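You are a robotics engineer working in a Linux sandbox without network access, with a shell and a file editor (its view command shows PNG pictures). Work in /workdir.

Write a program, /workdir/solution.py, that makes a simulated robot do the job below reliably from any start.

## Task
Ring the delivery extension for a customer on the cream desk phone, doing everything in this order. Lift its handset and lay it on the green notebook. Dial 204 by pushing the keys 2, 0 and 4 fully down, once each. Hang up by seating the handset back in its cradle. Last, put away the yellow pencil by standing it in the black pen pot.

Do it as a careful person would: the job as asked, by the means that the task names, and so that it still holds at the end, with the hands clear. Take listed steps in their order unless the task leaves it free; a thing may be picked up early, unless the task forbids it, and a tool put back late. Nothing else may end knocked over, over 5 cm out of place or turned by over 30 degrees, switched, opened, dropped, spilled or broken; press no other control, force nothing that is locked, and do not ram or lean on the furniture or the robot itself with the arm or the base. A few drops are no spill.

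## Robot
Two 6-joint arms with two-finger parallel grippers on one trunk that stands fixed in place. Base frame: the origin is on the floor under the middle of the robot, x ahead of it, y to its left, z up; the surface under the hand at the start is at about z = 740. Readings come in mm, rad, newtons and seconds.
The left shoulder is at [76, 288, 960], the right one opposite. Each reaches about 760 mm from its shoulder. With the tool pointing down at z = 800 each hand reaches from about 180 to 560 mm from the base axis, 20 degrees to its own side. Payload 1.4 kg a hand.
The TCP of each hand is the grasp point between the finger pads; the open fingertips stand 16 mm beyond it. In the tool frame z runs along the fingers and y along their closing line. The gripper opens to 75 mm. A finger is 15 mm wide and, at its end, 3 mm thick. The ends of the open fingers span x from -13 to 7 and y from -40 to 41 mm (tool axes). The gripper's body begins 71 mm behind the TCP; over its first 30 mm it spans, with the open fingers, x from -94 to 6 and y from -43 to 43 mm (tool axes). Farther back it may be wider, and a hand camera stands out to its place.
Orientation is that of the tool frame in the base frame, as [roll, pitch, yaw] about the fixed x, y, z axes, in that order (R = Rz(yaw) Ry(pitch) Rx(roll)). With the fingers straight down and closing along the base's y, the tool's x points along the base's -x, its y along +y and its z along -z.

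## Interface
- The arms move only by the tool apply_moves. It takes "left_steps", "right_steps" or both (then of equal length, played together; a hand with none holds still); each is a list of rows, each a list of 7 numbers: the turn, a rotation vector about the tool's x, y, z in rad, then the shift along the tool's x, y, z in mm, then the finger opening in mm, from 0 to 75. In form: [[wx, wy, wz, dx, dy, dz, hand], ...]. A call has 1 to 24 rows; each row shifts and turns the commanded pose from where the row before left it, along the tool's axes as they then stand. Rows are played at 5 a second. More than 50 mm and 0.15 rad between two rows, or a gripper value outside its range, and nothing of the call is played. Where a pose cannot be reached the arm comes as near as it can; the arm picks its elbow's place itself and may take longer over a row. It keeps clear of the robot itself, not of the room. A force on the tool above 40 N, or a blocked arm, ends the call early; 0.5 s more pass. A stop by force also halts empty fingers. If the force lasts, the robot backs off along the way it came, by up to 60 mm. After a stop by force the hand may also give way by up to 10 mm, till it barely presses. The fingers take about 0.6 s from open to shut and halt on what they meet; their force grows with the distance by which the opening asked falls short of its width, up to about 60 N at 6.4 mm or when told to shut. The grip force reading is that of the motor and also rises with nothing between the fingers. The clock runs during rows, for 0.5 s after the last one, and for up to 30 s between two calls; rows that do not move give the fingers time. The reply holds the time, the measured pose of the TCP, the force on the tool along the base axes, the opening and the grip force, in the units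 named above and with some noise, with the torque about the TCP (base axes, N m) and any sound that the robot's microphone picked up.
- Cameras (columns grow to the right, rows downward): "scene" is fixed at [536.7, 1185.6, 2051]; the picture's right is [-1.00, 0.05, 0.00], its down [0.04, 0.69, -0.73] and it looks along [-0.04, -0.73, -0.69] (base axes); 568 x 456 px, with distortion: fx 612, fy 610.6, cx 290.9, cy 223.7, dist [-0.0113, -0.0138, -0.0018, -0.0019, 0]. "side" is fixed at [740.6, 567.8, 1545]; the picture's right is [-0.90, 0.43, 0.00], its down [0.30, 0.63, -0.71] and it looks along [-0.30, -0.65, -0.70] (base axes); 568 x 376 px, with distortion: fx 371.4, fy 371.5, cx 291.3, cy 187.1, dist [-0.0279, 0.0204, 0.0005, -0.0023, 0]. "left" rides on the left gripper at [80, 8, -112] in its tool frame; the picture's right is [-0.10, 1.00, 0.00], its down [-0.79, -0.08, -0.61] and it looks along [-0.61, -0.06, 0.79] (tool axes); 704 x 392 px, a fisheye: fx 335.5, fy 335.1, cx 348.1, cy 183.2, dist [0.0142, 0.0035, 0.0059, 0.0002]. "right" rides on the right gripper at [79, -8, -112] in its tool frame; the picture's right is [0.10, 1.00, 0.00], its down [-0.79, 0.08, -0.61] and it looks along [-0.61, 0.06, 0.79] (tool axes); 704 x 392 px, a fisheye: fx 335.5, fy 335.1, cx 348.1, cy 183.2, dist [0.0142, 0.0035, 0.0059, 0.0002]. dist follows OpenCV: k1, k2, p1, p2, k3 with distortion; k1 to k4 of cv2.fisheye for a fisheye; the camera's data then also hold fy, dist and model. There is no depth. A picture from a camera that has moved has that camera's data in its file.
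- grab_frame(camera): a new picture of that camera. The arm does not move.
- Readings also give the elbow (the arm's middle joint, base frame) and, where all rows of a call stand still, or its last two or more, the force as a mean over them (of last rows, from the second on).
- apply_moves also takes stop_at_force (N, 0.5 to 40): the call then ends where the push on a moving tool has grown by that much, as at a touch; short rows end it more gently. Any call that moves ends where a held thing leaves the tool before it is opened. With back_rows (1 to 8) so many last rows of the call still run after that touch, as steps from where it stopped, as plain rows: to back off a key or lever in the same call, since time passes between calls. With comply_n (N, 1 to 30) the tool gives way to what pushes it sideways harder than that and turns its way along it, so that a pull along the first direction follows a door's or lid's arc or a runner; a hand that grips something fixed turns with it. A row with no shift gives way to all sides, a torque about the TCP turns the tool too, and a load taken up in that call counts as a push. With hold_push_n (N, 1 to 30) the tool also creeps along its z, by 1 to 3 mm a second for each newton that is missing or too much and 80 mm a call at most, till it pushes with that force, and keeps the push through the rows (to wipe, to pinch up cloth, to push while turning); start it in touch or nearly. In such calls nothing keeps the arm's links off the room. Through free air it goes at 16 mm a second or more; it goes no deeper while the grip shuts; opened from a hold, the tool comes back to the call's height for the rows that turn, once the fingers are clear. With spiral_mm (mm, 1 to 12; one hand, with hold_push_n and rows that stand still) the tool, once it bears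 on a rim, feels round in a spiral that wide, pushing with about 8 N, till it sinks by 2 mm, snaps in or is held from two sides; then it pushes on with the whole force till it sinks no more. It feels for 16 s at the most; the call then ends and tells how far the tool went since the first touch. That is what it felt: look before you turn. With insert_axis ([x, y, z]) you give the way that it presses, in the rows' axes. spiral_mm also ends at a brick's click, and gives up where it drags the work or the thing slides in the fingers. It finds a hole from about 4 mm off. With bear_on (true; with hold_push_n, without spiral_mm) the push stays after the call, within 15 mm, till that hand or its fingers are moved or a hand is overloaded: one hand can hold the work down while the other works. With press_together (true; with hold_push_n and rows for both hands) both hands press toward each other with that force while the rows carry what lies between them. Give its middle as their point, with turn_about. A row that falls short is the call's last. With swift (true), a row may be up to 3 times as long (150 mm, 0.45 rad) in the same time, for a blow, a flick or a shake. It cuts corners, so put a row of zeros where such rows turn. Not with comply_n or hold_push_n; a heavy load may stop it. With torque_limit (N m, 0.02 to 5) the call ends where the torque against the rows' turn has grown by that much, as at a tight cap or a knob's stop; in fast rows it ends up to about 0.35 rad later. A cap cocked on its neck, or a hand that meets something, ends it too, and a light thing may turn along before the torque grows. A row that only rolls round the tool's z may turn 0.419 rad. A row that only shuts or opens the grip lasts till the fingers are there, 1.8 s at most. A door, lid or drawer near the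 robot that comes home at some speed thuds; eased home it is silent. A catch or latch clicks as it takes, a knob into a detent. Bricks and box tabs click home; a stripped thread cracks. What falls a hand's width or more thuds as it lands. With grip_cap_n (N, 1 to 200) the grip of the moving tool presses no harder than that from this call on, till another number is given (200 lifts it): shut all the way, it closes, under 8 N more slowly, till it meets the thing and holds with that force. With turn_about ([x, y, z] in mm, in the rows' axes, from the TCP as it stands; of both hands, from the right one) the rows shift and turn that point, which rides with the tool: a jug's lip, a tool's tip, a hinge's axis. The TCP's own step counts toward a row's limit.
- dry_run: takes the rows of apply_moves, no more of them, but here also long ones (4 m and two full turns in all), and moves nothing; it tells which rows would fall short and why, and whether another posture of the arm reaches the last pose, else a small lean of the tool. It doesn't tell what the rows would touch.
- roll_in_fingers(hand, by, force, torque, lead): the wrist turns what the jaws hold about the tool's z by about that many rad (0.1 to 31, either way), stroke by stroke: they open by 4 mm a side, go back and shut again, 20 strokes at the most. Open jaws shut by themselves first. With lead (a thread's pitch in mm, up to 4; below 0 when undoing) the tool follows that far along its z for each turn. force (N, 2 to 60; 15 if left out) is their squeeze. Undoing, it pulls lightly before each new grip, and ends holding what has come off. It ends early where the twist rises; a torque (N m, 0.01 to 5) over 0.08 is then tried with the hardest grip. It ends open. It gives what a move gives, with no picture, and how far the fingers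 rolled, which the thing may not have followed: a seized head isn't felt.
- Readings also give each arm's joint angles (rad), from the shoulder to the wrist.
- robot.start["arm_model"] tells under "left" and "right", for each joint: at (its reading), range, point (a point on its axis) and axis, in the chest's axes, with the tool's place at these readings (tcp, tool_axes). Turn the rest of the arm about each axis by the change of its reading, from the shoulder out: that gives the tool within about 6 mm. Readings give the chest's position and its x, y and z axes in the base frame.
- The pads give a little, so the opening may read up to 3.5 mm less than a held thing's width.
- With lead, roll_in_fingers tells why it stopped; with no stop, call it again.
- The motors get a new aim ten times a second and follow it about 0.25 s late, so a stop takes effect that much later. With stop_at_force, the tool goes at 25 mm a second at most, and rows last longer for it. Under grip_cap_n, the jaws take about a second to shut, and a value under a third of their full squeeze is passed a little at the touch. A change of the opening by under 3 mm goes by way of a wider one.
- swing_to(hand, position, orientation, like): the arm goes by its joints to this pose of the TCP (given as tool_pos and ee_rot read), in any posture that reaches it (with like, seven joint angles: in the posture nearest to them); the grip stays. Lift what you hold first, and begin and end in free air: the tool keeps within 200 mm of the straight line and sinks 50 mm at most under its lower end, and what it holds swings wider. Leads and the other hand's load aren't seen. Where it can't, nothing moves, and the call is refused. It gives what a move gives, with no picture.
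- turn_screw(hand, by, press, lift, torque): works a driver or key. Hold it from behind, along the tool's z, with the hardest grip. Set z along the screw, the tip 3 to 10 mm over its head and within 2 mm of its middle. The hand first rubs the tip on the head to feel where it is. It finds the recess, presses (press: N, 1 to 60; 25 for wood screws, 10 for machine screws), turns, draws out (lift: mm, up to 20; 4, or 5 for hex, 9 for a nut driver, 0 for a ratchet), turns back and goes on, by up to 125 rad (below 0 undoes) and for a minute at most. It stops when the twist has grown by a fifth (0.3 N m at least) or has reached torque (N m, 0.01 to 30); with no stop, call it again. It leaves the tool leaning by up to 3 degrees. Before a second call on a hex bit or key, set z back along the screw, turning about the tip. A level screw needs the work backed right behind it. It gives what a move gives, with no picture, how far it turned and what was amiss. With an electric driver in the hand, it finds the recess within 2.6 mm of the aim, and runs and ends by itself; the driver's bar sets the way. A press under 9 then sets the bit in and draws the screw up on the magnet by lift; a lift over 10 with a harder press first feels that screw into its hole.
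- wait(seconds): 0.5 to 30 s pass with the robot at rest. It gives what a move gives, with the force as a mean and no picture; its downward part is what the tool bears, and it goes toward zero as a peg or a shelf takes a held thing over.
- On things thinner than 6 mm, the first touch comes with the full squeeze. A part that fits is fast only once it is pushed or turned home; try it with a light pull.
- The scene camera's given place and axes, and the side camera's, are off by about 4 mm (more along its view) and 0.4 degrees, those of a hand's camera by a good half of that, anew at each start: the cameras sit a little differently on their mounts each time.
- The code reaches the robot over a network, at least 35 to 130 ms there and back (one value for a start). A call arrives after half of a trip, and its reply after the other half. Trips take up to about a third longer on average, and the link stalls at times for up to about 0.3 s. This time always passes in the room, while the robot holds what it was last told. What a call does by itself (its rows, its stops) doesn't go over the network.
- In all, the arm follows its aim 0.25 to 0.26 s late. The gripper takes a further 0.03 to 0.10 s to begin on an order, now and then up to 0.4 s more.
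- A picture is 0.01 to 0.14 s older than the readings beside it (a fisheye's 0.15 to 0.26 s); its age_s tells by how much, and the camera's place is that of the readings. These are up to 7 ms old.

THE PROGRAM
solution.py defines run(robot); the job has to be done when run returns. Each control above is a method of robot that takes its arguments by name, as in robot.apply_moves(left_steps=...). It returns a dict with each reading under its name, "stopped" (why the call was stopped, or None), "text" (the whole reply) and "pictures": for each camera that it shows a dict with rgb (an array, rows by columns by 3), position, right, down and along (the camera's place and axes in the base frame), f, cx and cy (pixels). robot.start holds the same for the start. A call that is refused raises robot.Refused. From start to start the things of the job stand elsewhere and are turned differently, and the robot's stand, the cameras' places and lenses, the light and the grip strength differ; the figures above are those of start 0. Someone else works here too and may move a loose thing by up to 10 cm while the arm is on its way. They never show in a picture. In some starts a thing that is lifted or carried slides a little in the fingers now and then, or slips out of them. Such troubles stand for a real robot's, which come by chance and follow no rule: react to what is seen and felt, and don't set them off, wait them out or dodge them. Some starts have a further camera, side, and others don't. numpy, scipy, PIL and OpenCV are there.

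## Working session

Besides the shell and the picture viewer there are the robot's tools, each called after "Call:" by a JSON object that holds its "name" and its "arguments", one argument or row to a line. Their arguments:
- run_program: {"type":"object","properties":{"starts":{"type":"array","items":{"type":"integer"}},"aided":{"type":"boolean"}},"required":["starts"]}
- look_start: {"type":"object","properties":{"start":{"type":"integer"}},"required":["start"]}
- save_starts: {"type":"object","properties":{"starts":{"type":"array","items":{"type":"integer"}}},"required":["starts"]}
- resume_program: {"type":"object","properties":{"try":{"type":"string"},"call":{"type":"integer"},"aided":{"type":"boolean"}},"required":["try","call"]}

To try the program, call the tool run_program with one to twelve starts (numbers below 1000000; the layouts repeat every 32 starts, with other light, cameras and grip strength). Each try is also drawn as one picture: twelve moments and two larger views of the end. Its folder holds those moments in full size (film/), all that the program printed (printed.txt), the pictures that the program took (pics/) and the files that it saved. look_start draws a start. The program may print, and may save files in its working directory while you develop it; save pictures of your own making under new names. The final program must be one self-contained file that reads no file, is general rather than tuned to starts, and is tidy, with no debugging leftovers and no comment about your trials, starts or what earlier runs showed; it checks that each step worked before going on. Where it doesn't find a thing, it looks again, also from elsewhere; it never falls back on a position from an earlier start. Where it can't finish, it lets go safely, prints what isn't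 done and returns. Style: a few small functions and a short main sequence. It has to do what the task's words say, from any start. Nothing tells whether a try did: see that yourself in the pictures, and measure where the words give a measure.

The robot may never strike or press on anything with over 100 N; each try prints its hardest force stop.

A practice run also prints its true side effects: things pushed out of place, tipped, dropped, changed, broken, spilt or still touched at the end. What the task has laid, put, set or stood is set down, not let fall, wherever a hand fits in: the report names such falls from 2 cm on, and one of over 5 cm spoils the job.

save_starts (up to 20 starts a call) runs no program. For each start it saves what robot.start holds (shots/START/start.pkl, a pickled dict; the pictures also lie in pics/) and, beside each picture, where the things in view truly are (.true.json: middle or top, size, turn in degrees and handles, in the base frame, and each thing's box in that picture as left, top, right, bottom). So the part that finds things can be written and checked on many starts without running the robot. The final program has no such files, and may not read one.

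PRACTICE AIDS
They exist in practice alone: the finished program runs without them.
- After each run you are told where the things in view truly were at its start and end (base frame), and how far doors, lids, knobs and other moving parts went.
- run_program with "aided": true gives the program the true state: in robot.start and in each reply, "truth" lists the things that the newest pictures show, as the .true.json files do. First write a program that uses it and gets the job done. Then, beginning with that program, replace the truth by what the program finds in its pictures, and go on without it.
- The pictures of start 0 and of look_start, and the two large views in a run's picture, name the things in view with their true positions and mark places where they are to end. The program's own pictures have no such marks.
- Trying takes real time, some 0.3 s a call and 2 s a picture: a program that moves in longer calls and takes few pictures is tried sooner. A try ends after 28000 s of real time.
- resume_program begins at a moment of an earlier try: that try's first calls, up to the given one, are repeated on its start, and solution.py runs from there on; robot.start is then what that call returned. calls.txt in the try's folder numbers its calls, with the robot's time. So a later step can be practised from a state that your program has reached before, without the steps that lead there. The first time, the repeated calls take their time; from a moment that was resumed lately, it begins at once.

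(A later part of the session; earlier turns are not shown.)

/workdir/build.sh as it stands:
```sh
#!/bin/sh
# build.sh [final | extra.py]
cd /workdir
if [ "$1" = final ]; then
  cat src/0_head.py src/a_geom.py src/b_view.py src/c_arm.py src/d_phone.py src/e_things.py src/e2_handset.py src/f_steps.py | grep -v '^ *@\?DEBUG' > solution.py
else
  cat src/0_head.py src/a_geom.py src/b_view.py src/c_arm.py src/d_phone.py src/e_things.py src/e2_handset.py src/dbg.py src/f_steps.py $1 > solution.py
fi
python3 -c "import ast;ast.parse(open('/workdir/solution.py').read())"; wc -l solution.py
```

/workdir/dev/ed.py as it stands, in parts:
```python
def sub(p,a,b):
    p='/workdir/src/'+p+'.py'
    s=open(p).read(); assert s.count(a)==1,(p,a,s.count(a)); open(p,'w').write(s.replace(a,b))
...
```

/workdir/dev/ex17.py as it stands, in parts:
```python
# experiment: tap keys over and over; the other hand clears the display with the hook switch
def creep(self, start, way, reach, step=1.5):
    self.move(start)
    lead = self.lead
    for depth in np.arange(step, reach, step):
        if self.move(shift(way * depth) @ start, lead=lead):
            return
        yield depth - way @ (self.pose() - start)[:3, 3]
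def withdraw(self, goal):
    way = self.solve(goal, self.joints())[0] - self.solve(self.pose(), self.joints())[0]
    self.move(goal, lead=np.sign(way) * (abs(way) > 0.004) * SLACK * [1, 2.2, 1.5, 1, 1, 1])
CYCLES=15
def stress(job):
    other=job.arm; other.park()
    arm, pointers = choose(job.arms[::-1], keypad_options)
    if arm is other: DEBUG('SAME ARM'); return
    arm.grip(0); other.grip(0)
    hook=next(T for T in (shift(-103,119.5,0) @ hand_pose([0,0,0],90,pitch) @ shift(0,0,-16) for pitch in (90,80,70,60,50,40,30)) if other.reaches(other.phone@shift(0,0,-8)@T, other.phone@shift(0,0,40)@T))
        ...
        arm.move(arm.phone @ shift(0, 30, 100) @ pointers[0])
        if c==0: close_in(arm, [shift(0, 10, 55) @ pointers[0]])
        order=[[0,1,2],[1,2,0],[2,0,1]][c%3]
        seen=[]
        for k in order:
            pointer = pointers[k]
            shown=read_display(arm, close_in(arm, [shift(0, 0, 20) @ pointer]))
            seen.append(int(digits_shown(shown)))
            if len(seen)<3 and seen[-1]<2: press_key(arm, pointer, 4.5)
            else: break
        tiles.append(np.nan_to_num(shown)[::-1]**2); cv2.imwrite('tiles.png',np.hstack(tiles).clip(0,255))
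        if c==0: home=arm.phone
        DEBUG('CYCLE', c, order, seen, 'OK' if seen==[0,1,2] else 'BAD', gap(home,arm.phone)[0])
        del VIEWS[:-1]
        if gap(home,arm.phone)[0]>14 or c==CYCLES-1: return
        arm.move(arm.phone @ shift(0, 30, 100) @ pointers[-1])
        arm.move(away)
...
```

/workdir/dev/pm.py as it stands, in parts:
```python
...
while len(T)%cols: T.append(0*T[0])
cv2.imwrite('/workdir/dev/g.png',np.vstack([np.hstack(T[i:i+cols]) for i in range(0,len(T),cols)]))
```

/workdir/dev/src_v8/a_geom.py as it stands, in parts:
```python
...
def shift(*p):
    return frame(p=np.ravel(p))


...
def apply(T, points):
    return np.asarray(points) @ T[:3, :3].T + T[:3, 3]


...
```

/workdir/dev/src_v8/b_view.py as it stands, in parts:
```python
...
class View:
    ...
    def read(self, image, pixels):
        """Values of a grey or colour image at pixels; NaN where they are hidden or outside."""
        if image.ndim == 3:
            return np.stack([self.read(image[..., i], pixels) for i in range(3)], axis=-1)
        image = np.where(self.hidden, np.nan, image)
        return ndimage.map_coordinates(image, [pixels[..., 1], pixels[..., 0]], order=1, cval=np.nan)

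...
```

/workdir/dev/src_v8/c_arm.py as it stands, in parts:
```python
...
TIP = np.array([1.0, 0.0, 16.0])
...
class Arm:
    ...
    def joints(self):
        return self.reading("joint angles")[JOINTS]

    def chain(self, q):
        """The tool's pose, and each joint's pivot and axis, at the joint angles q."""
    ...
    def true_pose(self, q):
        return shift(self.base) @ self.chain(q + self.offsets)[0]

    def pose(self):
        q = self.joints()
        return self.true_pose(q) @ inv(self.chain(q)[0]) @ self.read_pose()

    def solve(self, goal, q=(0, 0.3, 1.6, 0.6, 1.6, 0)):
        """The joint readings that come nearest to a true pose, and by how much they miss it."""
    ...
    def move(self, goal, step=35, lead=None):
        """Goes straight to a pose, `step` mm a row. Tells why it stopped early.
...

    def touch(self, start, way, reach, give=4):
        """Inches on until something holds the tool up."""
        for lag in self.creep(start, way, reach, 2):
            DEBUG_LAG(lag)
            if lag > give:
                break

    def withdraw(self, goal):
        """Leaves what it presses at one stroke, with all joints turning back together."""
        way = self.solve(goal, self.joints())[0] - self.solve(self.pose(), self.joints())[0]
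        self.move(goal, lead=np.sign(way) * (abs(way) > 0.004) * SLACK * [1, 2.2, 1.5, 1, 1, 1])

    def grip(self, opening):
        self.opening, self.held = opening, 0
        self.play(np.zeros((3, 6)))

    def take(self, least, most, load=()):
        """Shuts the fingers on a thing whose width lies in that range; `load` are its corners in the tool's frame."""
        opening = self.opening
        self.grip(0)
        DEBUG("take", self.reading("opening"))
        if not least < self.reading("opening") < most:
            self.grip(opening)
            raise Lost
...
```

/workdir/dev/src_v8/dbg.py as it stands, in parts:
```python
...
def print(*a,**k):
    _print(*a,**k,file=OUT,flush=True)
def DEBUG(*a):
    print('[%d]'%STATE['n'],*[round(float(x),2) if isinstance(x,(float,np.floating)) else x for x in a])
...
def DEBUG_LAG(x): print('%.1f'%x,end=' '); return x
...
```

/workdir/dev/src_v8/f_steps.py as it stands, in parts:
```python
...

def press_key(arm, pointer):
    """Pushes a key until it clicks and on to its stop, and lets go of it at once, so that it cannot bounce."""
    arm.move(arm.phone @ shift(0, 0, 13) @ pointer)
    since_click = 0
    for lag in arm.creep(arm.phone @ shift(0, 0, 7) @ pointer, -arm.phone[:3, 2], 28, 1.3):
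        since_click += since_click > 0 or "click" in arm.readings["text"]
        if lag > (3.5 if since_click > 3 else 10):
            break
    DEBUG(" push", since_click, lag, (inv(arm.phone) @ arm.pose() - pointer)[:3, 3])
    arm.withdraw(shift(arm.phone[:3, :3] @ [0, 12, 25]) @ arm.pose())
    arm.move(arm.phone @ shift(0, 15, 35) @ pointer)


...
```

```bash
cd /workdir; python3 - <<'E'
import sys
sys.path.insert(0,'dev')
from ed import *
sub('c_arm','''    def creep(self, start, way, reach, step=1.5):
        """Runs up to a pose and inches on, with no joint turning back. Yields how far the tool lags after each step."""
        self.move(start)
        lead = self.lead
        for depth in np.arange(step, reach, step):
            if self.move(shift(way * depth) @ start, lead=lead):
                return
            yield depth - way @ (self.pose() - start)[:3, 3]

    def touch(self, start, way, reach, give=4):
        """Inches on until something holds the tool up."""
        for lag in self.creep(start, way, reach, 2):
            DEBUG_LAG(lag)
            if lag > give:
                break
''','''    def touch(self, start, way, reach, give=4):
        """Runs up to a pose and inches on, with no joint turning back, until something holds the tool up."""
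        self.move(start)
        lead = self.lead
        for depth in range(2, reach, 2):
            if self.move(shift(way * depth) @ start, lead=lead) or depth - way @ (self.pose() - start)[:3, 3] > give:
                break

    def poke(self, start, way, reach, step=1.3):
        """Runs up to a pose and inches the fingertips on. Yields how far they lag after each step.

        The elbow is left out, for it would have to work against the shoulder and make them jerk."""
        self.move(start)
        q, lead = self.solve(self.pose(), self.joints())[0], self.lead
        _, pivots, axes = self.chain(q + self.offsets)
        tip = apply(self.pose(), TIP)
        rates = np.linalg.pinv(np.cross(axes, tip - self.base - pivots).T * [1, 1, 0, 1, 0, 0])
        for depth in np.arange(step, reach, step):
            goal = apply(start, TIP) + depth * way
            if self.move(self.true_pose(q + rates @ (goal - tip)), lead=lead):
                return
            yield way @ (goal - apply(self.pose(), TIP))
''')
sub('f_steps','''arm.creep(arm.phone @ shift(0, 0, 7) @ pointer, -arm.phone[:3, 2], 28, 1.3):
        since_click += since_click > 0 or "click" in arm.readings["text"]
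''','''arm.poke(arm.phone @ shift(0, 0, 7) @ pointer, -arm.phone[:3, 2], 22):
        since_click += since_click > 0 or "click" in arm.readings["text"]
        DEBUG_CLICK(since_click, arm, pointer)
''')
sub('f_steps','''(inv(arm.phone) @ arm.pose() - pointer)[:3, 3])
    arm.withdraw''','''apply(inv(arm.phone) @ arm.pose(), TIP) - apply(pointer, TIP))
    arm.withdraw''')
open('src/dbg.py','a').write('''def DEBUG_CLICK(n, arm, pointer):
    if n==1: DEBUG(' CLICK at', apply(inv(arm.phone) @ arm.pose(), TIP) - apply(pointer, TIP), 'lean', round(float(np.degrees(np.arcsin(-pointer[1,2])))))
''')
s=open('dev/ex17.py').read().replace('press_key(arm, pointer, 4.5)','press_key(arm, pointer)').replace('CYCLES=15','CYCLES=25')
open('dev/ex22.py','w').write(s)
E
grep -n 'touch(' src/*.py | cut -c1-140; ./build.sh dev/ex22.py
```

```text
src/c_arm.py:161:    def touch(self, start, way, reach, give=4):
src/c_arm.py:209:            self.touch(shift(20 * UP) @ self.taken_at, -UP, 40)
src/f_steps.py:144:    arm.touch(shift(25 * UP) @ rest @ job.held_by, -UP, 48)
src/f_steps.py:160:        arm.touch(arm.phone @ CRADLE @ shift(13, aside, 17) @ job.held_by, -arm.phone[:3, 2], 32)
src/f_steps.py:179:    arm.touch(shift(-4 * up_the_face) @ start, -up_the_face, 22)
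src/f_steps.py:328:    arm.touch(pencil @ shift(0, 0, 16) @ grasp, -UP, 40)
src/f_steps.py:350:    arm.touch(standing(pot, yaw, 22) @ pinch, -UP, 36)
1330 solution.py
```

Call:
{"name": "run_program", "arguments": {
  "starts": [272]
}}

```text
start 272: the program ran to its end; ended at 1308 s after 1377 calls; force stops 0; side effects: none; picture: runs/053_start272/film.png
truly, at the start (base frame, mm): coaching phone handset middle [681.0, 39.0, 856.0], turned -90.0 degrees; notebook middle [420.0, 137.0, 746.0], turned -120.0 degrees; coaching phone two key middle [676.0, -64.0, 823.0], slid to 0.0 (shut 0.0, open 2.0); coaching phone zero key middle [641.0, -64.0, 780.0], slid to 0.0 (shut 0.0, open 2.0); coaching phone four key middle [665.0, -43.0, 809.0], slid to 0.0 (shut 0.0, open 2.0); coaching phone cradle top [696.0, 39.0, 844.0], turned -90.0 degrees; pencil middle [350.0, -141.0, 743.0], turned 180.0 degrees; pen pot middle [455.0, -236.0, 787.0], turned 105.0 degrees; ballpoint middle [437.0, -254.0, 805.0], turned -165.0 degrees; ballpoint middle [479.0, -242.0, 805.0], turned -165.0 degrees; mug middle [590.0, -220.0, 787.0], turned 20.0 degrees; sponge middle [560.0, -360.0, 756.0]; coaching phone speaker key middle [641.0, -119.0, 780.0], slid to 0.0 (shut 0.0, open 2.0); coaching phone mute key middle [658.0, -119.0, 801.0], slid to 0.0 (shut 0.0, open 2.0); coaching phone hash key middle [641.0, -85.0, 780.0], slid to 0.0 (shut 0.0, open 2.0); coaching phone hold key middle [676.0, -119.0, 823.0], slid to 0.0 (shut 0.0, open 2.0)
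truly, at the end (base frame, mm): coaching phone handset middle [415.0, 139.0, 772.0], turned -103.0 degrees; notebook middle [420.0, 137.0, 746.0], turned -120.0 degrees; coaching phone two key middle [684.0, -61.0, 823.0], slid to 0.0 (shut 0.0, open 2.0); coaching phone zero key middle [649.0, -58.0, 780.0], slid to 0.0 (shut 0.0, open 2.0); coaching phone four key middle [674.0, -39.0, 809.0], slid to 0.0 (shut 0.0, open 2.0); coaching phone cradle top [711.0, 41.0, 844.0], turned -94.0 degrees; pencil middle [350.0, -141.0, 743.0], turned 180.0 degrees; pen pot middle [455.0, -236.0, 787.0], turned 105.0 degrees; ballpoint middle [437.0, -254.0, 805.0], turned -165.0 degrees; ballpoint middle [479.0, -242.0, 805.0], turned -165.0 degrees; sponge middle [560.0, -360.0, 756.0]; mug middle [590.0, -220.0, 787.0], turned 20.0 degrees
truly, parts that move: coaching phone two key slides from 0 (shut) to 2 (open) mm: 0 at the start, 0 to 1.5 on the way, 0 at the end; coaching phone zero key slides from 0 (shut) to 2 (open) mm: 0 at the start, 0 to 1.5 on the way, 0 at the end; coaching phone four key slides from 0 (shut) to 2 (open) mm: 0 at the start, 0 to 1.5 on the way, 0 at the end; coaching phone speaker key slides from 0 (shut) to 2 (open) mm: 0 at the start, 0 to 0 on the way, 0 at the end; coaching phone mute key slides from 0 (shut) to 2 (open) mm: 0 at the start, 0 to 0 on the way, 0 at the end; coaching phone hash key slides from 0 (shut) to 2 (open) mm: 0 at the start, 0 to 0 on the way, 0 at the end; coaching phone hold key slides from 0 (shut) to 2 (open) mm: 0 at the start, 0 to 0 on the way, 0 at the end; coaching phone redial key slides from 0 (shut) to 2 (open) mm: 0 at the start, 0 to 0 on the way, 0 at the end
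[ WARN:0@852.665] global loadsave.cpp:1063 imwrite_ Unsupported depth image for selected encoder is fallbacked to CV_8U.
```

```bash
cd /workdir; uptime; ./build.sh final; f=runs/053_start272/debug.txt; grep -c 'CYCLE.*OK' $f; grep 'CYCLE.*BAD' $f; python3 - <<'E'
import re,numpy as np
t=open('/workdir/runs/053_start272/debug.txt').read()
num=lambda s:[float(x) for x in re.findall(r'-?\d+\.?\d*',s)]
C=np.array([num(l.split('CLICK at')[1]) for l in t.split('\n') if 'CLICK at' in l]); P=np.array([num(l.split(' push')[1]) for l in t.split('\n') if ' push' in l])
np.set_printoptions(precision=2,suppress=True)
for A in (C,P): print(len(A),A.mean(0),A.std(0),A.min(0),A.max(0))
E
ls -la --time-style=full-iso runs/053_start272/pics | awk 'NR%8==4{print $7,$9}' | cut -c1-8,19- | head -20; ps aux --sort=-%cpu | head -4 | cut -c1-150
```

```text
 14:30:00 up 20:36,  0 users,  load average: 0.02, 0.01, 0.00
1173 solution.py
11
[181] CYCLE 1 [1, 2, 0] [0, 2] BAD 0.52
[271] CYCLE 3 [0, 1, 2] [0, 2] BAD 2.7
[326] CYCLE 4 [1, 2, 0] [0, 1, 4] BAD 3.75
[599] CYCLE 9 [0, 1, 2] [0, 2] BAD 5.99
[653] CYCLE 10 [1, 2, 0] [0, 1, 4] BAD 6.3
[765] CYCLE 12 [0, 1, 2] [0, 1, 4] BAD 5.98
[863] CYCLE 14 [2, 0, 1] [0, 2] BAD 7.08
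[977] CYCLE 16 [1, 2, 0] [0, 1, 4] BAD 8.25
[1009] CYCLE 17 [2, 0, 1] [0, 4] BAD 7.99
[1066] CYCLE 18 [0, 1, 2] [0, 1, 4] BAD 8.53
[1243] CYCLE 21 [0, 1, 2] [0, 1, 4] BAD 9.31
[1302] CYCLE 22 [1, 2, 0] [0, 1, 4] BAD 9.17
[1336] CYCLE 23 [2, 0, 1] [0, 2] BAD 9.21
[1373] CYCLE 24 [0, 1, 2] [0, 2] BAD 9.45
43 [-0.69  1.02 -0.   16.63] [0.87 1.82 0.61 2.34] [-2.4 -2.4 -1.3 15. ] [ 1.8  5.6  1.3 20. ]
43 [ 4.14  5.06 -0.74  1.07 -1.1 ] [0.35 1.14 0.93 1.96 0.6 ] [ 4.    3.55 -3.2  -2.5  -2.2 ] [5.   8.17 1.9  7.2  0.3 ]
00:00:00 000_left.json
00:00:00 007_left.json
00:00:00 027_left.json
00:00:00 046_scene.json
00:00:00 070_left.json
00:00:00 1067_right.json
00:00:00 1125_right.json
00:00:00 117_right.json
00:00:00 1244_right.json
00:00:00 1284_right.json
00:00:00 1344_right.json
00:00:00 1415_right.json
00:00:00 178_left.json
00:00:00 244_right.json
00:00:00 323_right.json
00:00:00 404_right.json
00:00:00 466_right.json
00:00:00 539_right.json
00:00:00 628_right.json
00:00:00 703_right.json
USER       PID %CPU %MEM    VSZ   RSS TTY      STAT START   TIME COMMAND
root         1  0.4  0.3  67200 14296 ?        S<Ll Dec23   5:17 /process_api --firecracker-init --addr 0.0.0.0:2024 --max-ws-buffer-size 32768 --bloc
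root      6183  0.3  0.0      0     0 ?        I    Dec23   3:00 [kdamond.0]
```

```bash
cd /workdir; rm -rf dev/src_v9_bad; cp -r src dev/src_v9_bad; cp dev/src_v8/*.py src/; ./build.sh final; cmp solution.py dev/final_v8.py && echo same-as-v8
```

```text
1165 solution.py
same-as-v8
```

Call:
{"name": "run_program", "arguments": {
  "starts": [279]
}}

```text
start 279: the program ran to its end; ended at 321 s after 303 calls; force stops 0; side effects: none; picture: runs/054_start279/film.png
truly, at the start (base frame, mm): coaching phone handset middle [731.0, -11.0, 856.0], turned -90.0 degrees; notebook middle [466.0, 138.0, 746.0], turned -102.0 degrees; coaching phone two key middle [726.0, -114.0, 823.0], slid to 0.0 (shut 0.0, open 2.0); coaching phone zero key middle [691.0, -114.0, 780.0], slid to 0.0 (shut 0.0, open 2.0); coaching phone four key middle [715.0, -93.0, 809.0], slid to 0.0 (shut 0.0, open 2.0); coaching phone cradle top [746.0, -11.0, 844.0], turned -90.0 degrees; pencil middle [400.0, -191.0, 743.0], turned 180.0 degrees; pen pot middle [497.0, -278.0, 787.0], turned 32.0 degrees; ballpoint middle [475.0, -266.0, 805.0], turned 122.0 degrees; ballpoint middle [498.0, -303.0, 805.0], turned 122.0 degrees
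truly, at the end (base frame, mm): coaching phone handset middle [731.0, -13.0, 856.0], turned -90.0 degrees; notebook middle [466.0, 138.0, 746.0], turned -102.0 degrees; coaching phone two key middle [726.0, -114.0, 823.0], slid to 0.0 (shut 0.0, open 2.0); coaching phone zero key middle [691.0, -114.0, 780.0], slid to 0.0 (shut 0.0, open 2.0); coaching phone four key middle [715.0, -93.0, 809.0], slid to 0.0 (shut 0.0, open 2.0); coaching phone cradle top [746.0, -11.0, 844.0], turned -90.0 degrees; pencil middle [516.0, -272.0, 818.0], turned 96.0 degrees; pen pot middle [497.0, -278.0, 787.0], turned 32.0 degrees; ballpoint middle [475.0, -266.0, 805.0], turned 122.0 degrees; ballpoint middle [499.0, -303.0, 805.0], turned 122.0 degrees
truly, parts that move: coaching phone two key slides from 0 (shut) to 2 (open) mm: 0 at the start, 0 to 1.5 on the way, 0 at the end; coaching phone zero key slides from 0 (shut) to 2 (open) mm: 0 at the start, 0 to 1.5 on the way, 0 at the end; coaching phone four key slides from 0 (shut) to 2 (open) mm: 0 at the start, 0 to 1.5 on the way, 0 at the end; coaching phone hash key slides from 0 (shut) to 2 (open) mm: 0 at the start, 0 to 0 on the way, 0 at the end; coaching phone speaker key slides from 0 (shut) to 2 (open) mm: 0 at the start, 0 to 0 on the way, 0 at the end; coaching phone star key slides from 0 (shut) to 2 (open) mm: 0 at the start, 0 to 0 on the way, 0 at the end; coaching phone nine key slides from 0 (shut) to 2 (open) mm: 0 at the start, 0 to 0 on the way, 0 at the end; coaching phone eight key slides from 0 (shut) to 2 (open) mm: 0 at the start, 0 to 0 on the way, 0 at the end
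```

View /workdir/runs/054_start279/film.png

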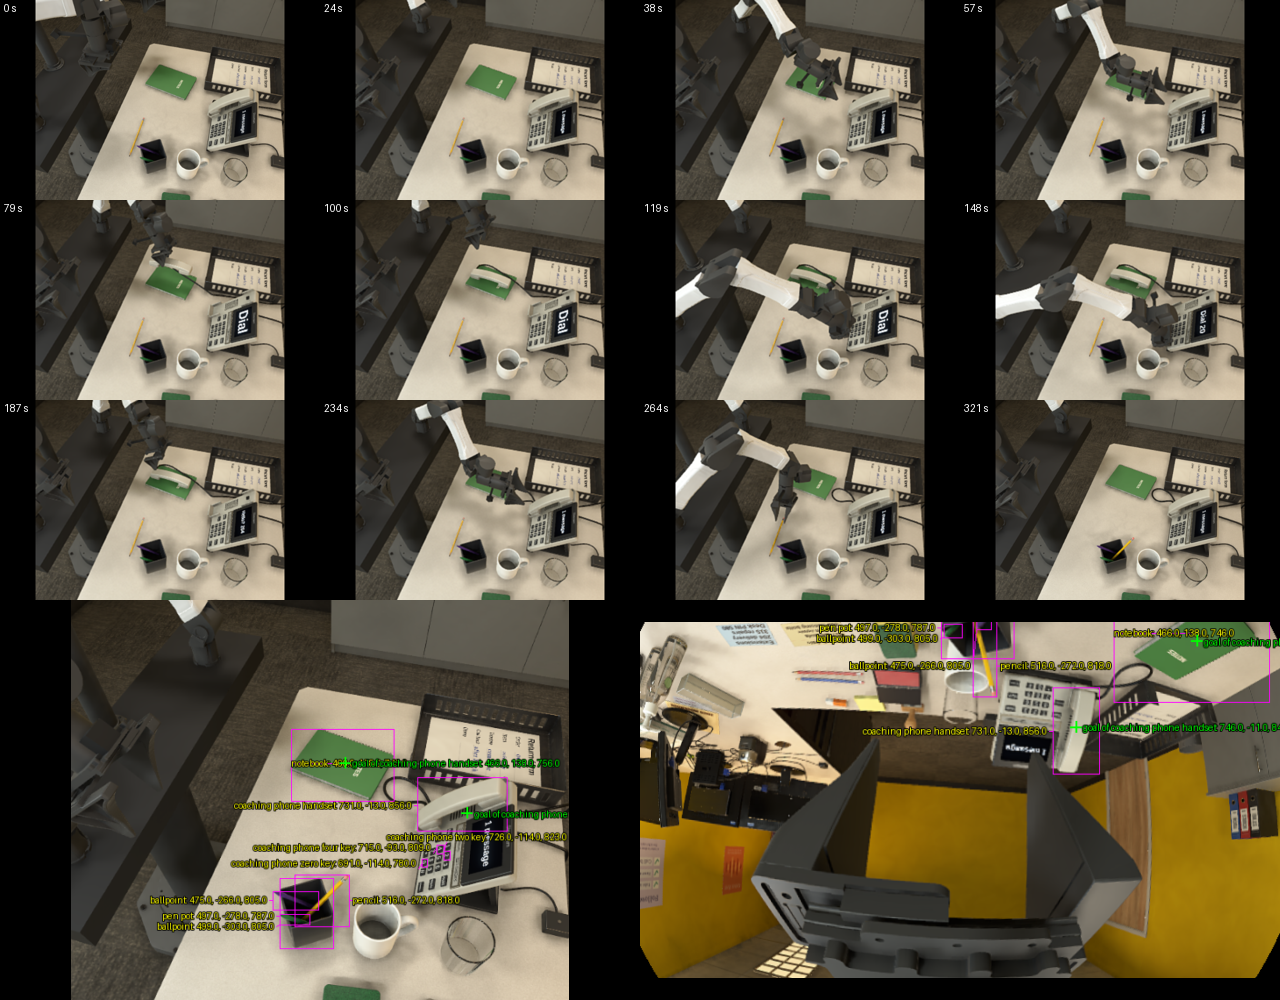

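```bash
cd /workdir; cat runs/054_start279/printed.txt; ls runs/054_start279/pics | grep png | tr '\n' ' '
```

```text
000_left.png 000_right.png 000_scene.png 000_side.png 007_left.png 014_right.png 018_right.png 024_left.png 027_left.png 031_scene.png 034_left.png 039_left.png 042_left.png 046_scene.png 049_left.png 058_left.png 061_left.png 068_left.png 110_left.png 115_right.png 119_right.png 125_right.png 128_right.png 148_right.png 151_right.png 171_right.png 175_right.png 193_right.png 201_left.png 205_left.png 209_left.png 224_left.png 226_left.png 230_left.png 247_left.png 264_left.png 269_scene.png 272_right.png 275_scene.png 278_right.png 284_right.png 288_right.png 307_right.png 337_right.png 
```

Call:
{"name": "run_program", "arguments": {
  "starts": [280,281]
}}

```text
start 280: the program ran to its end; ended at 356 s after 313 calls; force stops 0; side effects: none; picture: runs/055_start280/film.png
truly, at the start (base frame, mm): coaching phone handset middle [731.0, 39.0, 856.0], turned -90.0 degrees; notebook middle [376.0, 59.0, 746.0], turned 81.0 degrees; coaching phone two key middle [726.0, -64.0, 823.0], slid to 0.0 (shut 0.0, open 2.0); coaching phone zero key middle [691.0, -64.0, 780.0], slid to 0.0 (shut 0.0, open 2.0); coaching phone four key middle [715.0, -43.0, 809.0], slid to 0.0 (shut 0.0, open 2.0); coaching phone cradle top [746.0, 39.0, 844.0], turned -90.0 degrees; pencil middle [400.0, -141.0, 743.0], turned -180.0 degrees; pen pot middle [476.0, -320.0, 787.0], turned 76.0 degrees; ballpoint middle [452.0, -327.0, 805.0], turned 166.0 degrees; ballpoint middle [494.0, -337.0, 805.0], turned 166.0 degrees
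truly, at the end (base frame, mm): coaching phone handset middle [731.0, 42.0, 856.0], turned -90.0 degrees; notebook middle [376.0, 59.0, 746.0], turned 81.0 degrees; coaching phone two key middle [726.0, -64.0, 823.0], slid to 0.0 (shut 0.0, open 2.0); coaching phone zero key middle [691.0, -64.0, 780.0], slid to 0.0 (shut 0.0, open 2.0); coaching phone four key middle [715.0, -43.0, 809.0], slid to 0.0 (shut 0.0, open 2.0); coaching phone cradle top [746.0, 39.0, 844.0], turned -90.0 degrees; pencil middle [496.0, -328.0, 818.0], turned 131.0 degrees; pen pot middle [478.0, -321.0, 787.0], turned 76.0 degrees; ballpoint middle [454.0, -327.0, 805.0], turned 166.0 degrees; ballpoint middle [506.0, -335.0, 803.0], turned 161.0 degrees
truly, parts that move: coaching phone two key slides from 0 (shut) to 2 (open) mm: 0 at the start, 0 to 1.5 on the way, 0 at the end; coaching phone zero key slides from 0 (shut) to 2 (open) mm: 0 at the start, 0 to 1.5 on the way, 0 at the end; coaching phone four key slides from 0 (shut) to 2 (open) mm: 0 at the start, 0 to 1.5 on the way, 0 at the end; coaching phone redial key slides from 0 (shut) to 2 (open) mm: 0 at the start, 0 to 0 on the way, 0 at the end; coaching phone star key slides from 0 (shut) to 2 (open) mm: 0 at the start, 0 to 0 on the way, 0 at the end; coaching phone seven key slides from 0 (shut) to 2 (open) mm: 0 at the start, 0 to 0 on the way, 0 at the end; coaching phone mail key slides from 0 (shut) to 2 (open) mm: 0 at the start, 0 to 0 on the way, 0 at the end; coaching phone speaker key slides from 0 (shut) to 2 (open) mm: 0 at the start, 0 to 0 on the way, 0 at the end

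start 281: the program ran to its end; ended at 350 s after 323 calls; force stops 0; side effects: none; picture: runs/055_start281/film.png
truly, at the start (base frame, mm): coaching phone handset middle [681.0, 39.0, 856.0], turned -90.0 degrees; notebook middle [355.0, 101.0, 746.0], turned -139.0 degrees; coaching phone two key middle [676.0, -64.0, 823.0], slid to 0.0 (shut 0.0, open 2.0); coaching phone zero key middle [641.0, -64.0, 780.0], slid to 0.0 (shut 0.0, open 2.0); coaching phone four key middle [665.0, -43.0, 809.0], slid to 0.0 (shut 0.0, open 2.0); coaching phone cradle top [696.0, 39.0, 844.0], turned -90.0 degrees; pencil middle [350.0, -141.0, 743.0], turned -180.0 degrees; pen pot middle [454.0, -229.0, 787.0], turned 147.0 degrees; ballpoint middle [452.0, -254.0, 805.0], turned -123.0 degrees; ballpoint middle [476.0, -217.0, 805.0], turned -123.0 degrees; sponge middle [560.0, -360.0, 756.0]; mug middle [590.0, -220.0, 787.0], turned 20.0 degrees; ticket card middle [570.0, -530.0, 740.0], turned -87.0 degrees; coaching phone speaker key middle [641.0, -119.0, 780.0], slid to 0.0 (shut 0.0, open 2.0); coaching phone mute key middle [658.0, -119.0, 801.0], slid to 0.0 (shut 0.0, open 2.0); coaching phone hold key middle [676.0, -119.0, 823.0], slid to 0.0 (shut 0.0, open 2.0)
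truly, at the end (base frame, mm): coaching phone handset middle [681.0, 38.0, 856.0], turned -90.0 degrees; notebook middle [355.0, 101.0, 746.0], turned -139.0 degrees; coaching phone two key middle [676.0, -64.0, 823.0], slid to 0.0 (shut 0.0, open 2.0); coaching phone zero key middle [641.0, -64.0, 780.0], slid to 0.0 (shut 0.0, open 2.0); coaching phone four key middle [665.0, -43.0, 809.0], slid to 0.0 (shut 0.0, open 2.0); coaching phone cradle top [696.0, 39.0, 844.0], turned -90.0 degrees; pencil middle [471.0, -245.0, 818.0], turned 111.0 degrees; pen pot middle [457.0, -231.0, 787.0], turned 147.0 degrees; ballpoint middle [456.0, -256.0, 805.0], turned -123.0 degrees; ballpoint middle [479.0, -219.0, 805.0], turned -123.0 degrees; sponge middle [560.0, -360.0, 756.0]; mug middle [590.0, -220.0, 787.0], turned 20.0 degrees
truly, parts that move: coaching phone two key slides from 0 (shut) to 2 (open) mm: 0 at the start, 0 to 1.5 on the way, 0 at the end; coaching phone zero key slides from 0 (shut) to 2 (open) mm: 0 at the start, 0 to 1.5 on the way, 0 at the end; coaching phone four key slides from 0 (shut) to 2 (open) mm: 0 at the start, 0 to 1.5 on the way, 0 at the end; coaching phone speaker key slides from 0 (shut) to 2 (open) mm: 0 at the start, 0 to 0 on the way, 0 at the end; coaching phone mute key slides from 0 (shut) to 2 (open) mm: 0 at the start, 0 to 0 on the way, 0 at the end; coaching phone hold key slides from 0 (shut) to 2 (open) mm: 0 at the start, 0 to 0 on the way, 0 at the end; coaching phone redial key slides from 0 (shut) to 2 (open) mm: 0 at the start, 0 to 0 on the way, 0 at the end; coaching phone mail key slides from 0 (shut) to 2 (open) mm: 0 at the start, 0 to 0 on the way, 0 at the end
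```

```bash
cd /workdir; cat runs/055_*/printed.txt
```

```text
(no output)
```

```bash
cd /workdir; ls runs/055_start280/film; cat > dev/fm.py <<'E'
import sys,glob,cv2,numpy as np
rows=[]
for r in sys.argv[1:]:
    f=sorted(glob.glob(f'/workdir/runs/{r}/film/*.png')); f=[x for x in f if cv2.imread(x).shape==cv2.imread(f[0]).shape][:12]
    rows.append(np.hstack([cv2.resize(cv2.imread(f[i]),(400,320),interpolation=cv2.INTER_AREA) for i in (7,8,9,11)]))
    cv2.putText(rows[-1],r[-3:],(5,25),0,0.8,(0,255,255),2)
cv2.imwrite('/workdir/dev/g.png',np.vstack(rows))
E
python3 dev/fm.py 055_start280 055_start281
```

```text
00_0s.png
01_23s.png
02_43s.png
03_61s.png
04_85s.png
05_107s.png
06_129s.png
07_160s.png
08_198s.png
09_247s.png
10_289s.png
11_356s.png
```

View /workdir/dev/g.png

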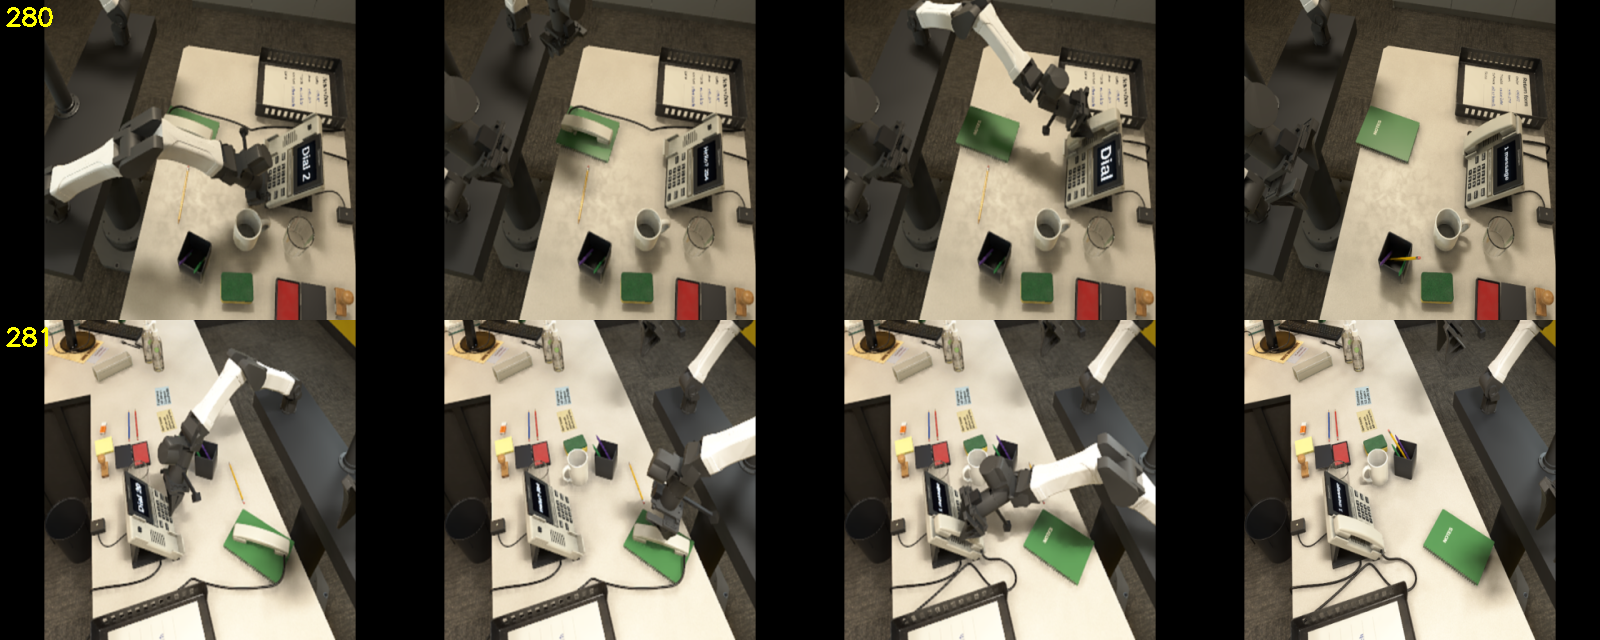

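```bash
cd /workdir; cat > dev/dm.py <<'E'
import sys,glob,cv2,numpy as np,re
rows=[]
for r in sys.argv[1:]:
    f=sorted(glob.glob(f'/workdir/runs/{r}/pics/*_[lr]*.png'),key=lambda x:int(x.split('/')[-1].split('_')[0]))
    n=[int(x.split('/')[-1].split('_')[0]) for x in f]; side=[x.split('_')[-1] for x in f]
    runs=[]; 
    for i in range(len(f)):
        if runs and side[i]==side[runs[-1][-1]]: runs[-1].append(i)
        else: runs.append([i])
    g=next(g for g in runs if n[g[0]]>90 and len(g)>=5)
    pick=[i for i in g if i==g[-1] or n[i+1]-n[i]>12][-4:]
    t=[cv2.putText(cv2.resize(cv2.imread(f[i]),(400,223),interpolation=cv2.INTER_AREA),f'{r[-3:]} {n[i]}',(5,18),0,0.6,(0,255,255),2) for i in pick]
    rows.append(np.hstack(t+[np.zeros_like(t[0])]*(4-len(t))))
cv2.imwrite('/workdir/dev/g.png',np.vstack(rows))
E
python3 dev/dm.py 055_start280 055_start281
```

```text
(no output)
```

View /workdir/dev/g.png

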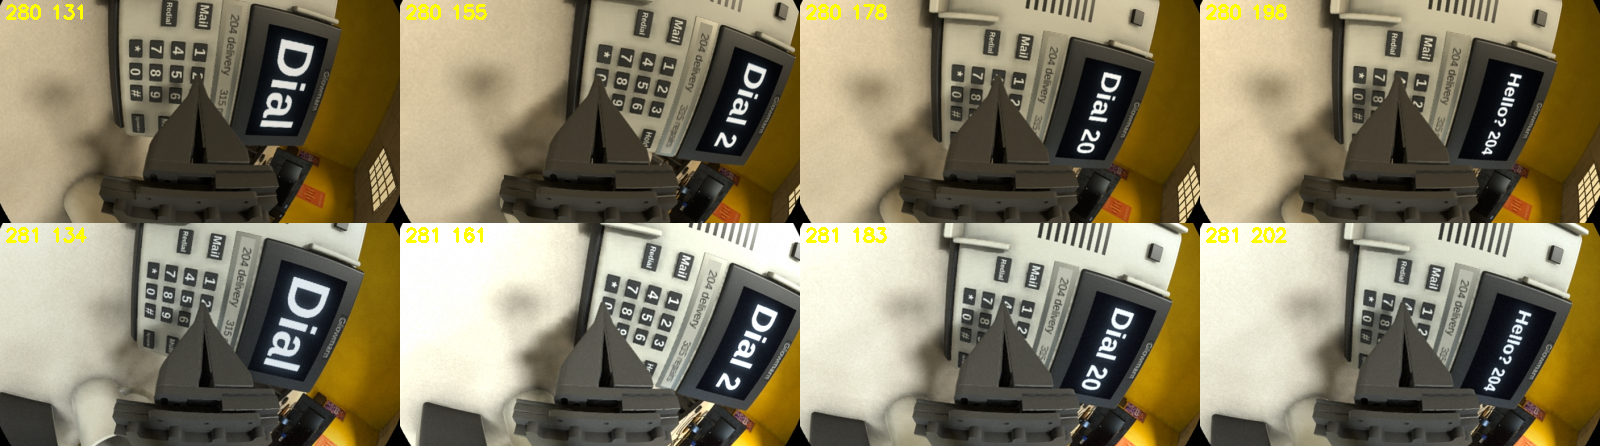

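Call:
{"name": "run_program", "arguments": {
  "starts": [282,283,284]
}}

```text
start 282: the program ran to its end; ended at 331 s after 307 calls; force stops 0; side effects: none; picture: runs/056_start282/film.png
truly, at the start (base frame, mm): coaching phone handset middle [731.0, 39.0, 856.0], turned -90.0 degrees; notebook middle [476.0, 204.0, 746.0], turned -33.0 degrees; coaching phone two key middle [726.0, -64.0, 823.0], slid to 0.0 (shut 0.0, open 2.0); coaching phone zero key middle [691.0, -64.0, 780.0], slid to 0.0 (shut 0.0, open 2.0); coaching phone four key middle [715.0, -43.0, 809.0], slid to 0.0 (shut 0.0, open 2.0); coaching phone cradle top [746.0, 39.0, 844.0], turned -90.0 degrees; pencil middle [400.0, -141.0, 743.0], turned 180.0 degrees; pen pot middle [491.0, -153.0, 787.0], turned -152.0 degrees; ballpoint middle [492.0, -128.0, 805.0], turned -62.0 degrees; ballpoint middle [512.0, -167.0, 805.0], turned -62.0 degrees
truly, at the end (base frame, mm): coaching phone handset middle [731.0, 42.0, 856.0], turned -90.0 degrees; notebook middle [476.0, 204.0, 746.0], turned -33.0 degrees; coaching phone two key middle [727.0, -64.0, 823.0], slid to 0.0 (shut 0.0, open 2.0); coaching phone zero key middle [691.0, -64.0, 780.0], slid to 0.0 (shut 0.0, open 2.0); coaching phone four key middle [715.0, -43.0, 809.0], slid to 0.0 (shut 0.0, open 2.0); coaching phone cradle top [747.0, 39.0, 844.0], turned -90.0 degrees; pencil middle [511.0, -150.0, 818.0], turned 117.0 degrees; pen pot middle [491.0, -153.0, 787.0], turned -152.0 degrees; ballpoint middle [512.0, -167.0, 805.0], turned -62.0 degrees; ballpoint middle [491.0, -128.0, 805.0], turned -62.0 degrees
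truly, parts that move: coaching phone two key slides from 0 (shut) to 2 (open) mm: 0 at the start, 0 to 1.5 on the way, 0 at the end; coaching phone zero key slides from 0 (shut) to 2 (open) mm: 0 at the start, 0 to 1.5 on the way, 0 at the end; coaching phone four key slides from 0 (shut) to 2 (open) mm: 0 at the start, 0 to 1.5 on the way, 0 at the end; coaching phone redial key slides from 0 (shut) to 2 (open) mm: 0 at the start, 0 to 0 on the way, 0 at the end; coaching phone star key slides from 0 (shut) to 2 (open) mm: 0 at the start, 0 to 0 on the way, 0 at the end; coaching phone mail key slides from 0 (shut) to 2 (open) mm: 0 at the start, 0 to 0 on the way, 0 at the end; coaching phone seven key slides from 0 (shut) to 2 (open) mm: 0 at the start, 0 to 0 on the way, 0 at the end; coaching phone speaker key slides from 0 (shut) to 2 (open) mm: 0 at the start, 0 to 0 on the way, 0 at the end

start 283: the program ran to its end; ended at 337 s after 315 calls; force stops 0; side effects: none; picture: runs/056_start283/film.png
truly, at the start (base frame, mm): coaching phone handset middle [681.0, 39.0, 856.0], turned -90.0 degrees; notebook middle [415.0, 185.0, 746.0], turned 169.0 degrees; coaching phone two key middle [676.0, -64.0, 823.0], slid to 0.0 (shut 0.0, open 2.0); coaching phone zero key middle [641.0, -64.0, 780.0], slid to 0.0 (shut 0.0, open 2.0); coaching phone four key middle [665.0, -43.0, 809.0], slid to 0.0 (shut 0.0, open 2.0); coaching phone cradle top [696.0, 39.0, 844.0], turned -90.0 degrees; pencil middle [350.0, -141.0, 743.0], turned -180.0 degrees; pen pot middle [432.0, -211.0, 787.0], turned -72.0 degrees; ballpoint middle [407.0, -206.0, 805.0], turned 18.0 degrees; ballpoint middle [449.0, -193.0, 805.0], turned 18.0 degrees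; mug middle [590.0, -220.0, 787.0], turned 20.0 degrees
truly, at the end (base frame, mm): coaching phone handset middle [681.0, 42.0, 856.0], turned -90.0 degrees; notebook middle [415.0, 185.0, 746.0], turned 169.0 degrees; coaching phone two key middle [676.0, -64.0, 823.0], slid to 0.0 (shut 0.0, open 2.0); coaching phone zero key middle [641.0, -64.0, 780.0], slid to 0.0 (shut 0.0, open 2.0); coaching phone four key middle [665.0, -43.0, 809.0], slid to 0.0 (shut 0.0, open 2.0); coaching phone cradle top [696.0, 39.0, 844.0], turned -90.0 degrees; pencil middle [454.0, -209.0, 818.0], turned 108.0 degrees; pen pot middle [435.0, -211.0, 787.0], turned -72.0 degrees; ballpoint middle [408.0, -211.0, 803.0], turned 19.0 degrees; ballpoint middle [456.0, -195.0, 803.0], turned 25.0 degrees; sponge middle [560.0, -360.0, 756.0]; mug middle [590.0, -220.0, 787.0], turned 20.0 degrees
truly, parts that move: coaching phone two key slides from 0 (shut) to 2 (open) mm: 0 at the start, 0 to 1.5 on the way, 0 at the end; coaching phone zero key slides from 0 (shut) to 2 (open) mm: 0 at the start, 0 to 1.5 on the way, 0 at the end; coaching phone four key slides from 0 (shut) to 2 (open) mm: 0 at the start, 0 to 1.5 on the way, 0 at the end; coaching phone redial key slides from 0 (shut) to 2 (open) mm: 0 at the start, 0 to 0 on the way, 0 at the end; coaching phone star key slides from 0 (shut) to 2 (open) mm: 0 at the start, 0 to 0 on the way, 0 at the end; coaching phone mail key slides from 0 (shut) to 2 (open) mm: 0 at the start, 0 to 0 on the way, 0 at the end; coaching phone seven key slides from 0 (shut) to 2 (open) mm: 0 at the start, 0 to 0 on the way, 0 at the end; coaching phone one key slides from 0 (shut) to 2 (open) mm: 0 at the start, 0 to 0 on the way, 0 at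 the end

start 284: the program ran to its end; ended at 320 s after 303 calls; force stops 0; side effects: none; picture: runs/056_start284/film.png
truly, at the start (base frame, mm): coaching phone handset middle [681.0, 89.0, 856.0], turned -90.0 degrees; notebook middle [414.0, 166.0, 746.0], turned -64.0 degrees; coaching phone two key middle [676.0, -14.0, 823.0], slid to 0.0 (shut 0.0, open 2.0); coaching phone zero key middle [641.0, -14.0, 780.0], slid to 0.0 (shut 0.0, open 2.0); coaching phone four key middle [665.0, 7.0, 809.0], slid to 0.0 (shut 0.0, open 2.0); coaching phone cradle top [696.0, 89.0, 844.0], turned -90.0 degrees; pencil middle [350.0, -91.0, 743.0], turned -180.0 degrees; pen pot middle [421.0, -197.0, 787.0], turned 12.0 degrees; ballpoint middle [413.0, -221.0, 805.0], turned 102.0 degrees; ballpoint middle [404.0, -178.0, 805.0], turned 102.0 degrees; sponge middle [560.0, -310.0, 756.0]; mug middle [590.0, -170.0, 787.0], turned 20.0 degrees; ticket card middle [570.0, -480.0, 740.0], turned -87.0 degrees; ink pad middle [714.0, -320.0, 748.0], turned -90.0 degrees; coaching phone speaker key middle [641.0, -69.0, 780.0], slid to 0.0 (shut 0.0, open 2.0); coaching phone mute key middle [658.0, -69.0, 801.0], slid to 0.0 (shut 0.0, open 2.0)
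truly, at the end (base frame, mm): coaching phone handset middle [681.0, 91.0, 856.0], turned -90.0 degrees; notebook middle [414.0, 166.0, 746.0], turned -64.0 degrees; coaching phone two key middle [677.0, -14.0, 823.0], slid to 0.0 (shut 0.0, open 2.0); coaching phone zero key middle [641.0, -14.0, 780.0], slid to 0.0 (shut 0.0, open 2.0); coaching phone four key middle [665.0, 7.0, 809.0], slid to 0.0 (shut 0.0, open 2.0); coaching phone cradle top [696.0, 89.0, 844.0], turned -90.0 degrees; pencil middle [445.0, -194.0, 818.0], turned 103.0 degrees; pen pot middle [426.0, -196.0, 787.0], turned 12.0 degrees; ballpoint middle [423.0, -219.0, 803.0], turned 102.0 degrees; ballpoint middle [414.0, -176.0, 803.0], turned 102.0 degrees; sponge middle [560.0, -310.0, 756.0]; mug middle [590.0, -170.0, 787.0], turned 20.0 degrees
truly, parts that move: coaching phone two key slides from 0 (shut) to 2 (open) mm: 0 at the start, 0 to 1.5 on the way, 0 at the end; coaching phone zero key slides from 0 (shut) to 2 (open) mm: 0 at the start, 0 to 1.5 on the way, 0 at the end; coaching phone four key slides from 0 (shut) to 2 (open) mm: 0 at the start, 0 to 1.5 on the way, 0 at the end; coaching phone speaker key slides from 0 (shut) to 2 (open) mm: 0 at the start, 0 to 0 on the way, 0 at the end; coaching phone mute key slides from 0 (shut) to 2 (open) mm: 0 at the start, 0 to 0 on the way, 0 at the end; coaching phone redial key slides from 0 (shut) to 2 (open) mm: 0 at the start, 0 to 0 on the way, 0 at the end; coaching phone mail key slides from 0 (shut) to 2 (open) mm: 0 at the start, 0 to 0 on the way, 0 at the end; coaching phone star key slides from 0 (shut) to 2 (open) mm: 0 at the start, 0 to 0 on the way, 0 at the end
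```

```bash
cd /workdir; cat runs/056_*/printed.txt; python3 dev/dm.py $(cd runs; ls -d 056_*); cp dev/g.png dev/g2.png; python3 dev/fm.py $(cd runs; ls -d 056_*); python3 -c "
import cv2,numpy as np
cv2.imwrite('dev/g.png',np.vstack([cv2.imread('dev/g2.png'),cv2.imread('dev/g.png')]))"
```

```text
(no output)
```

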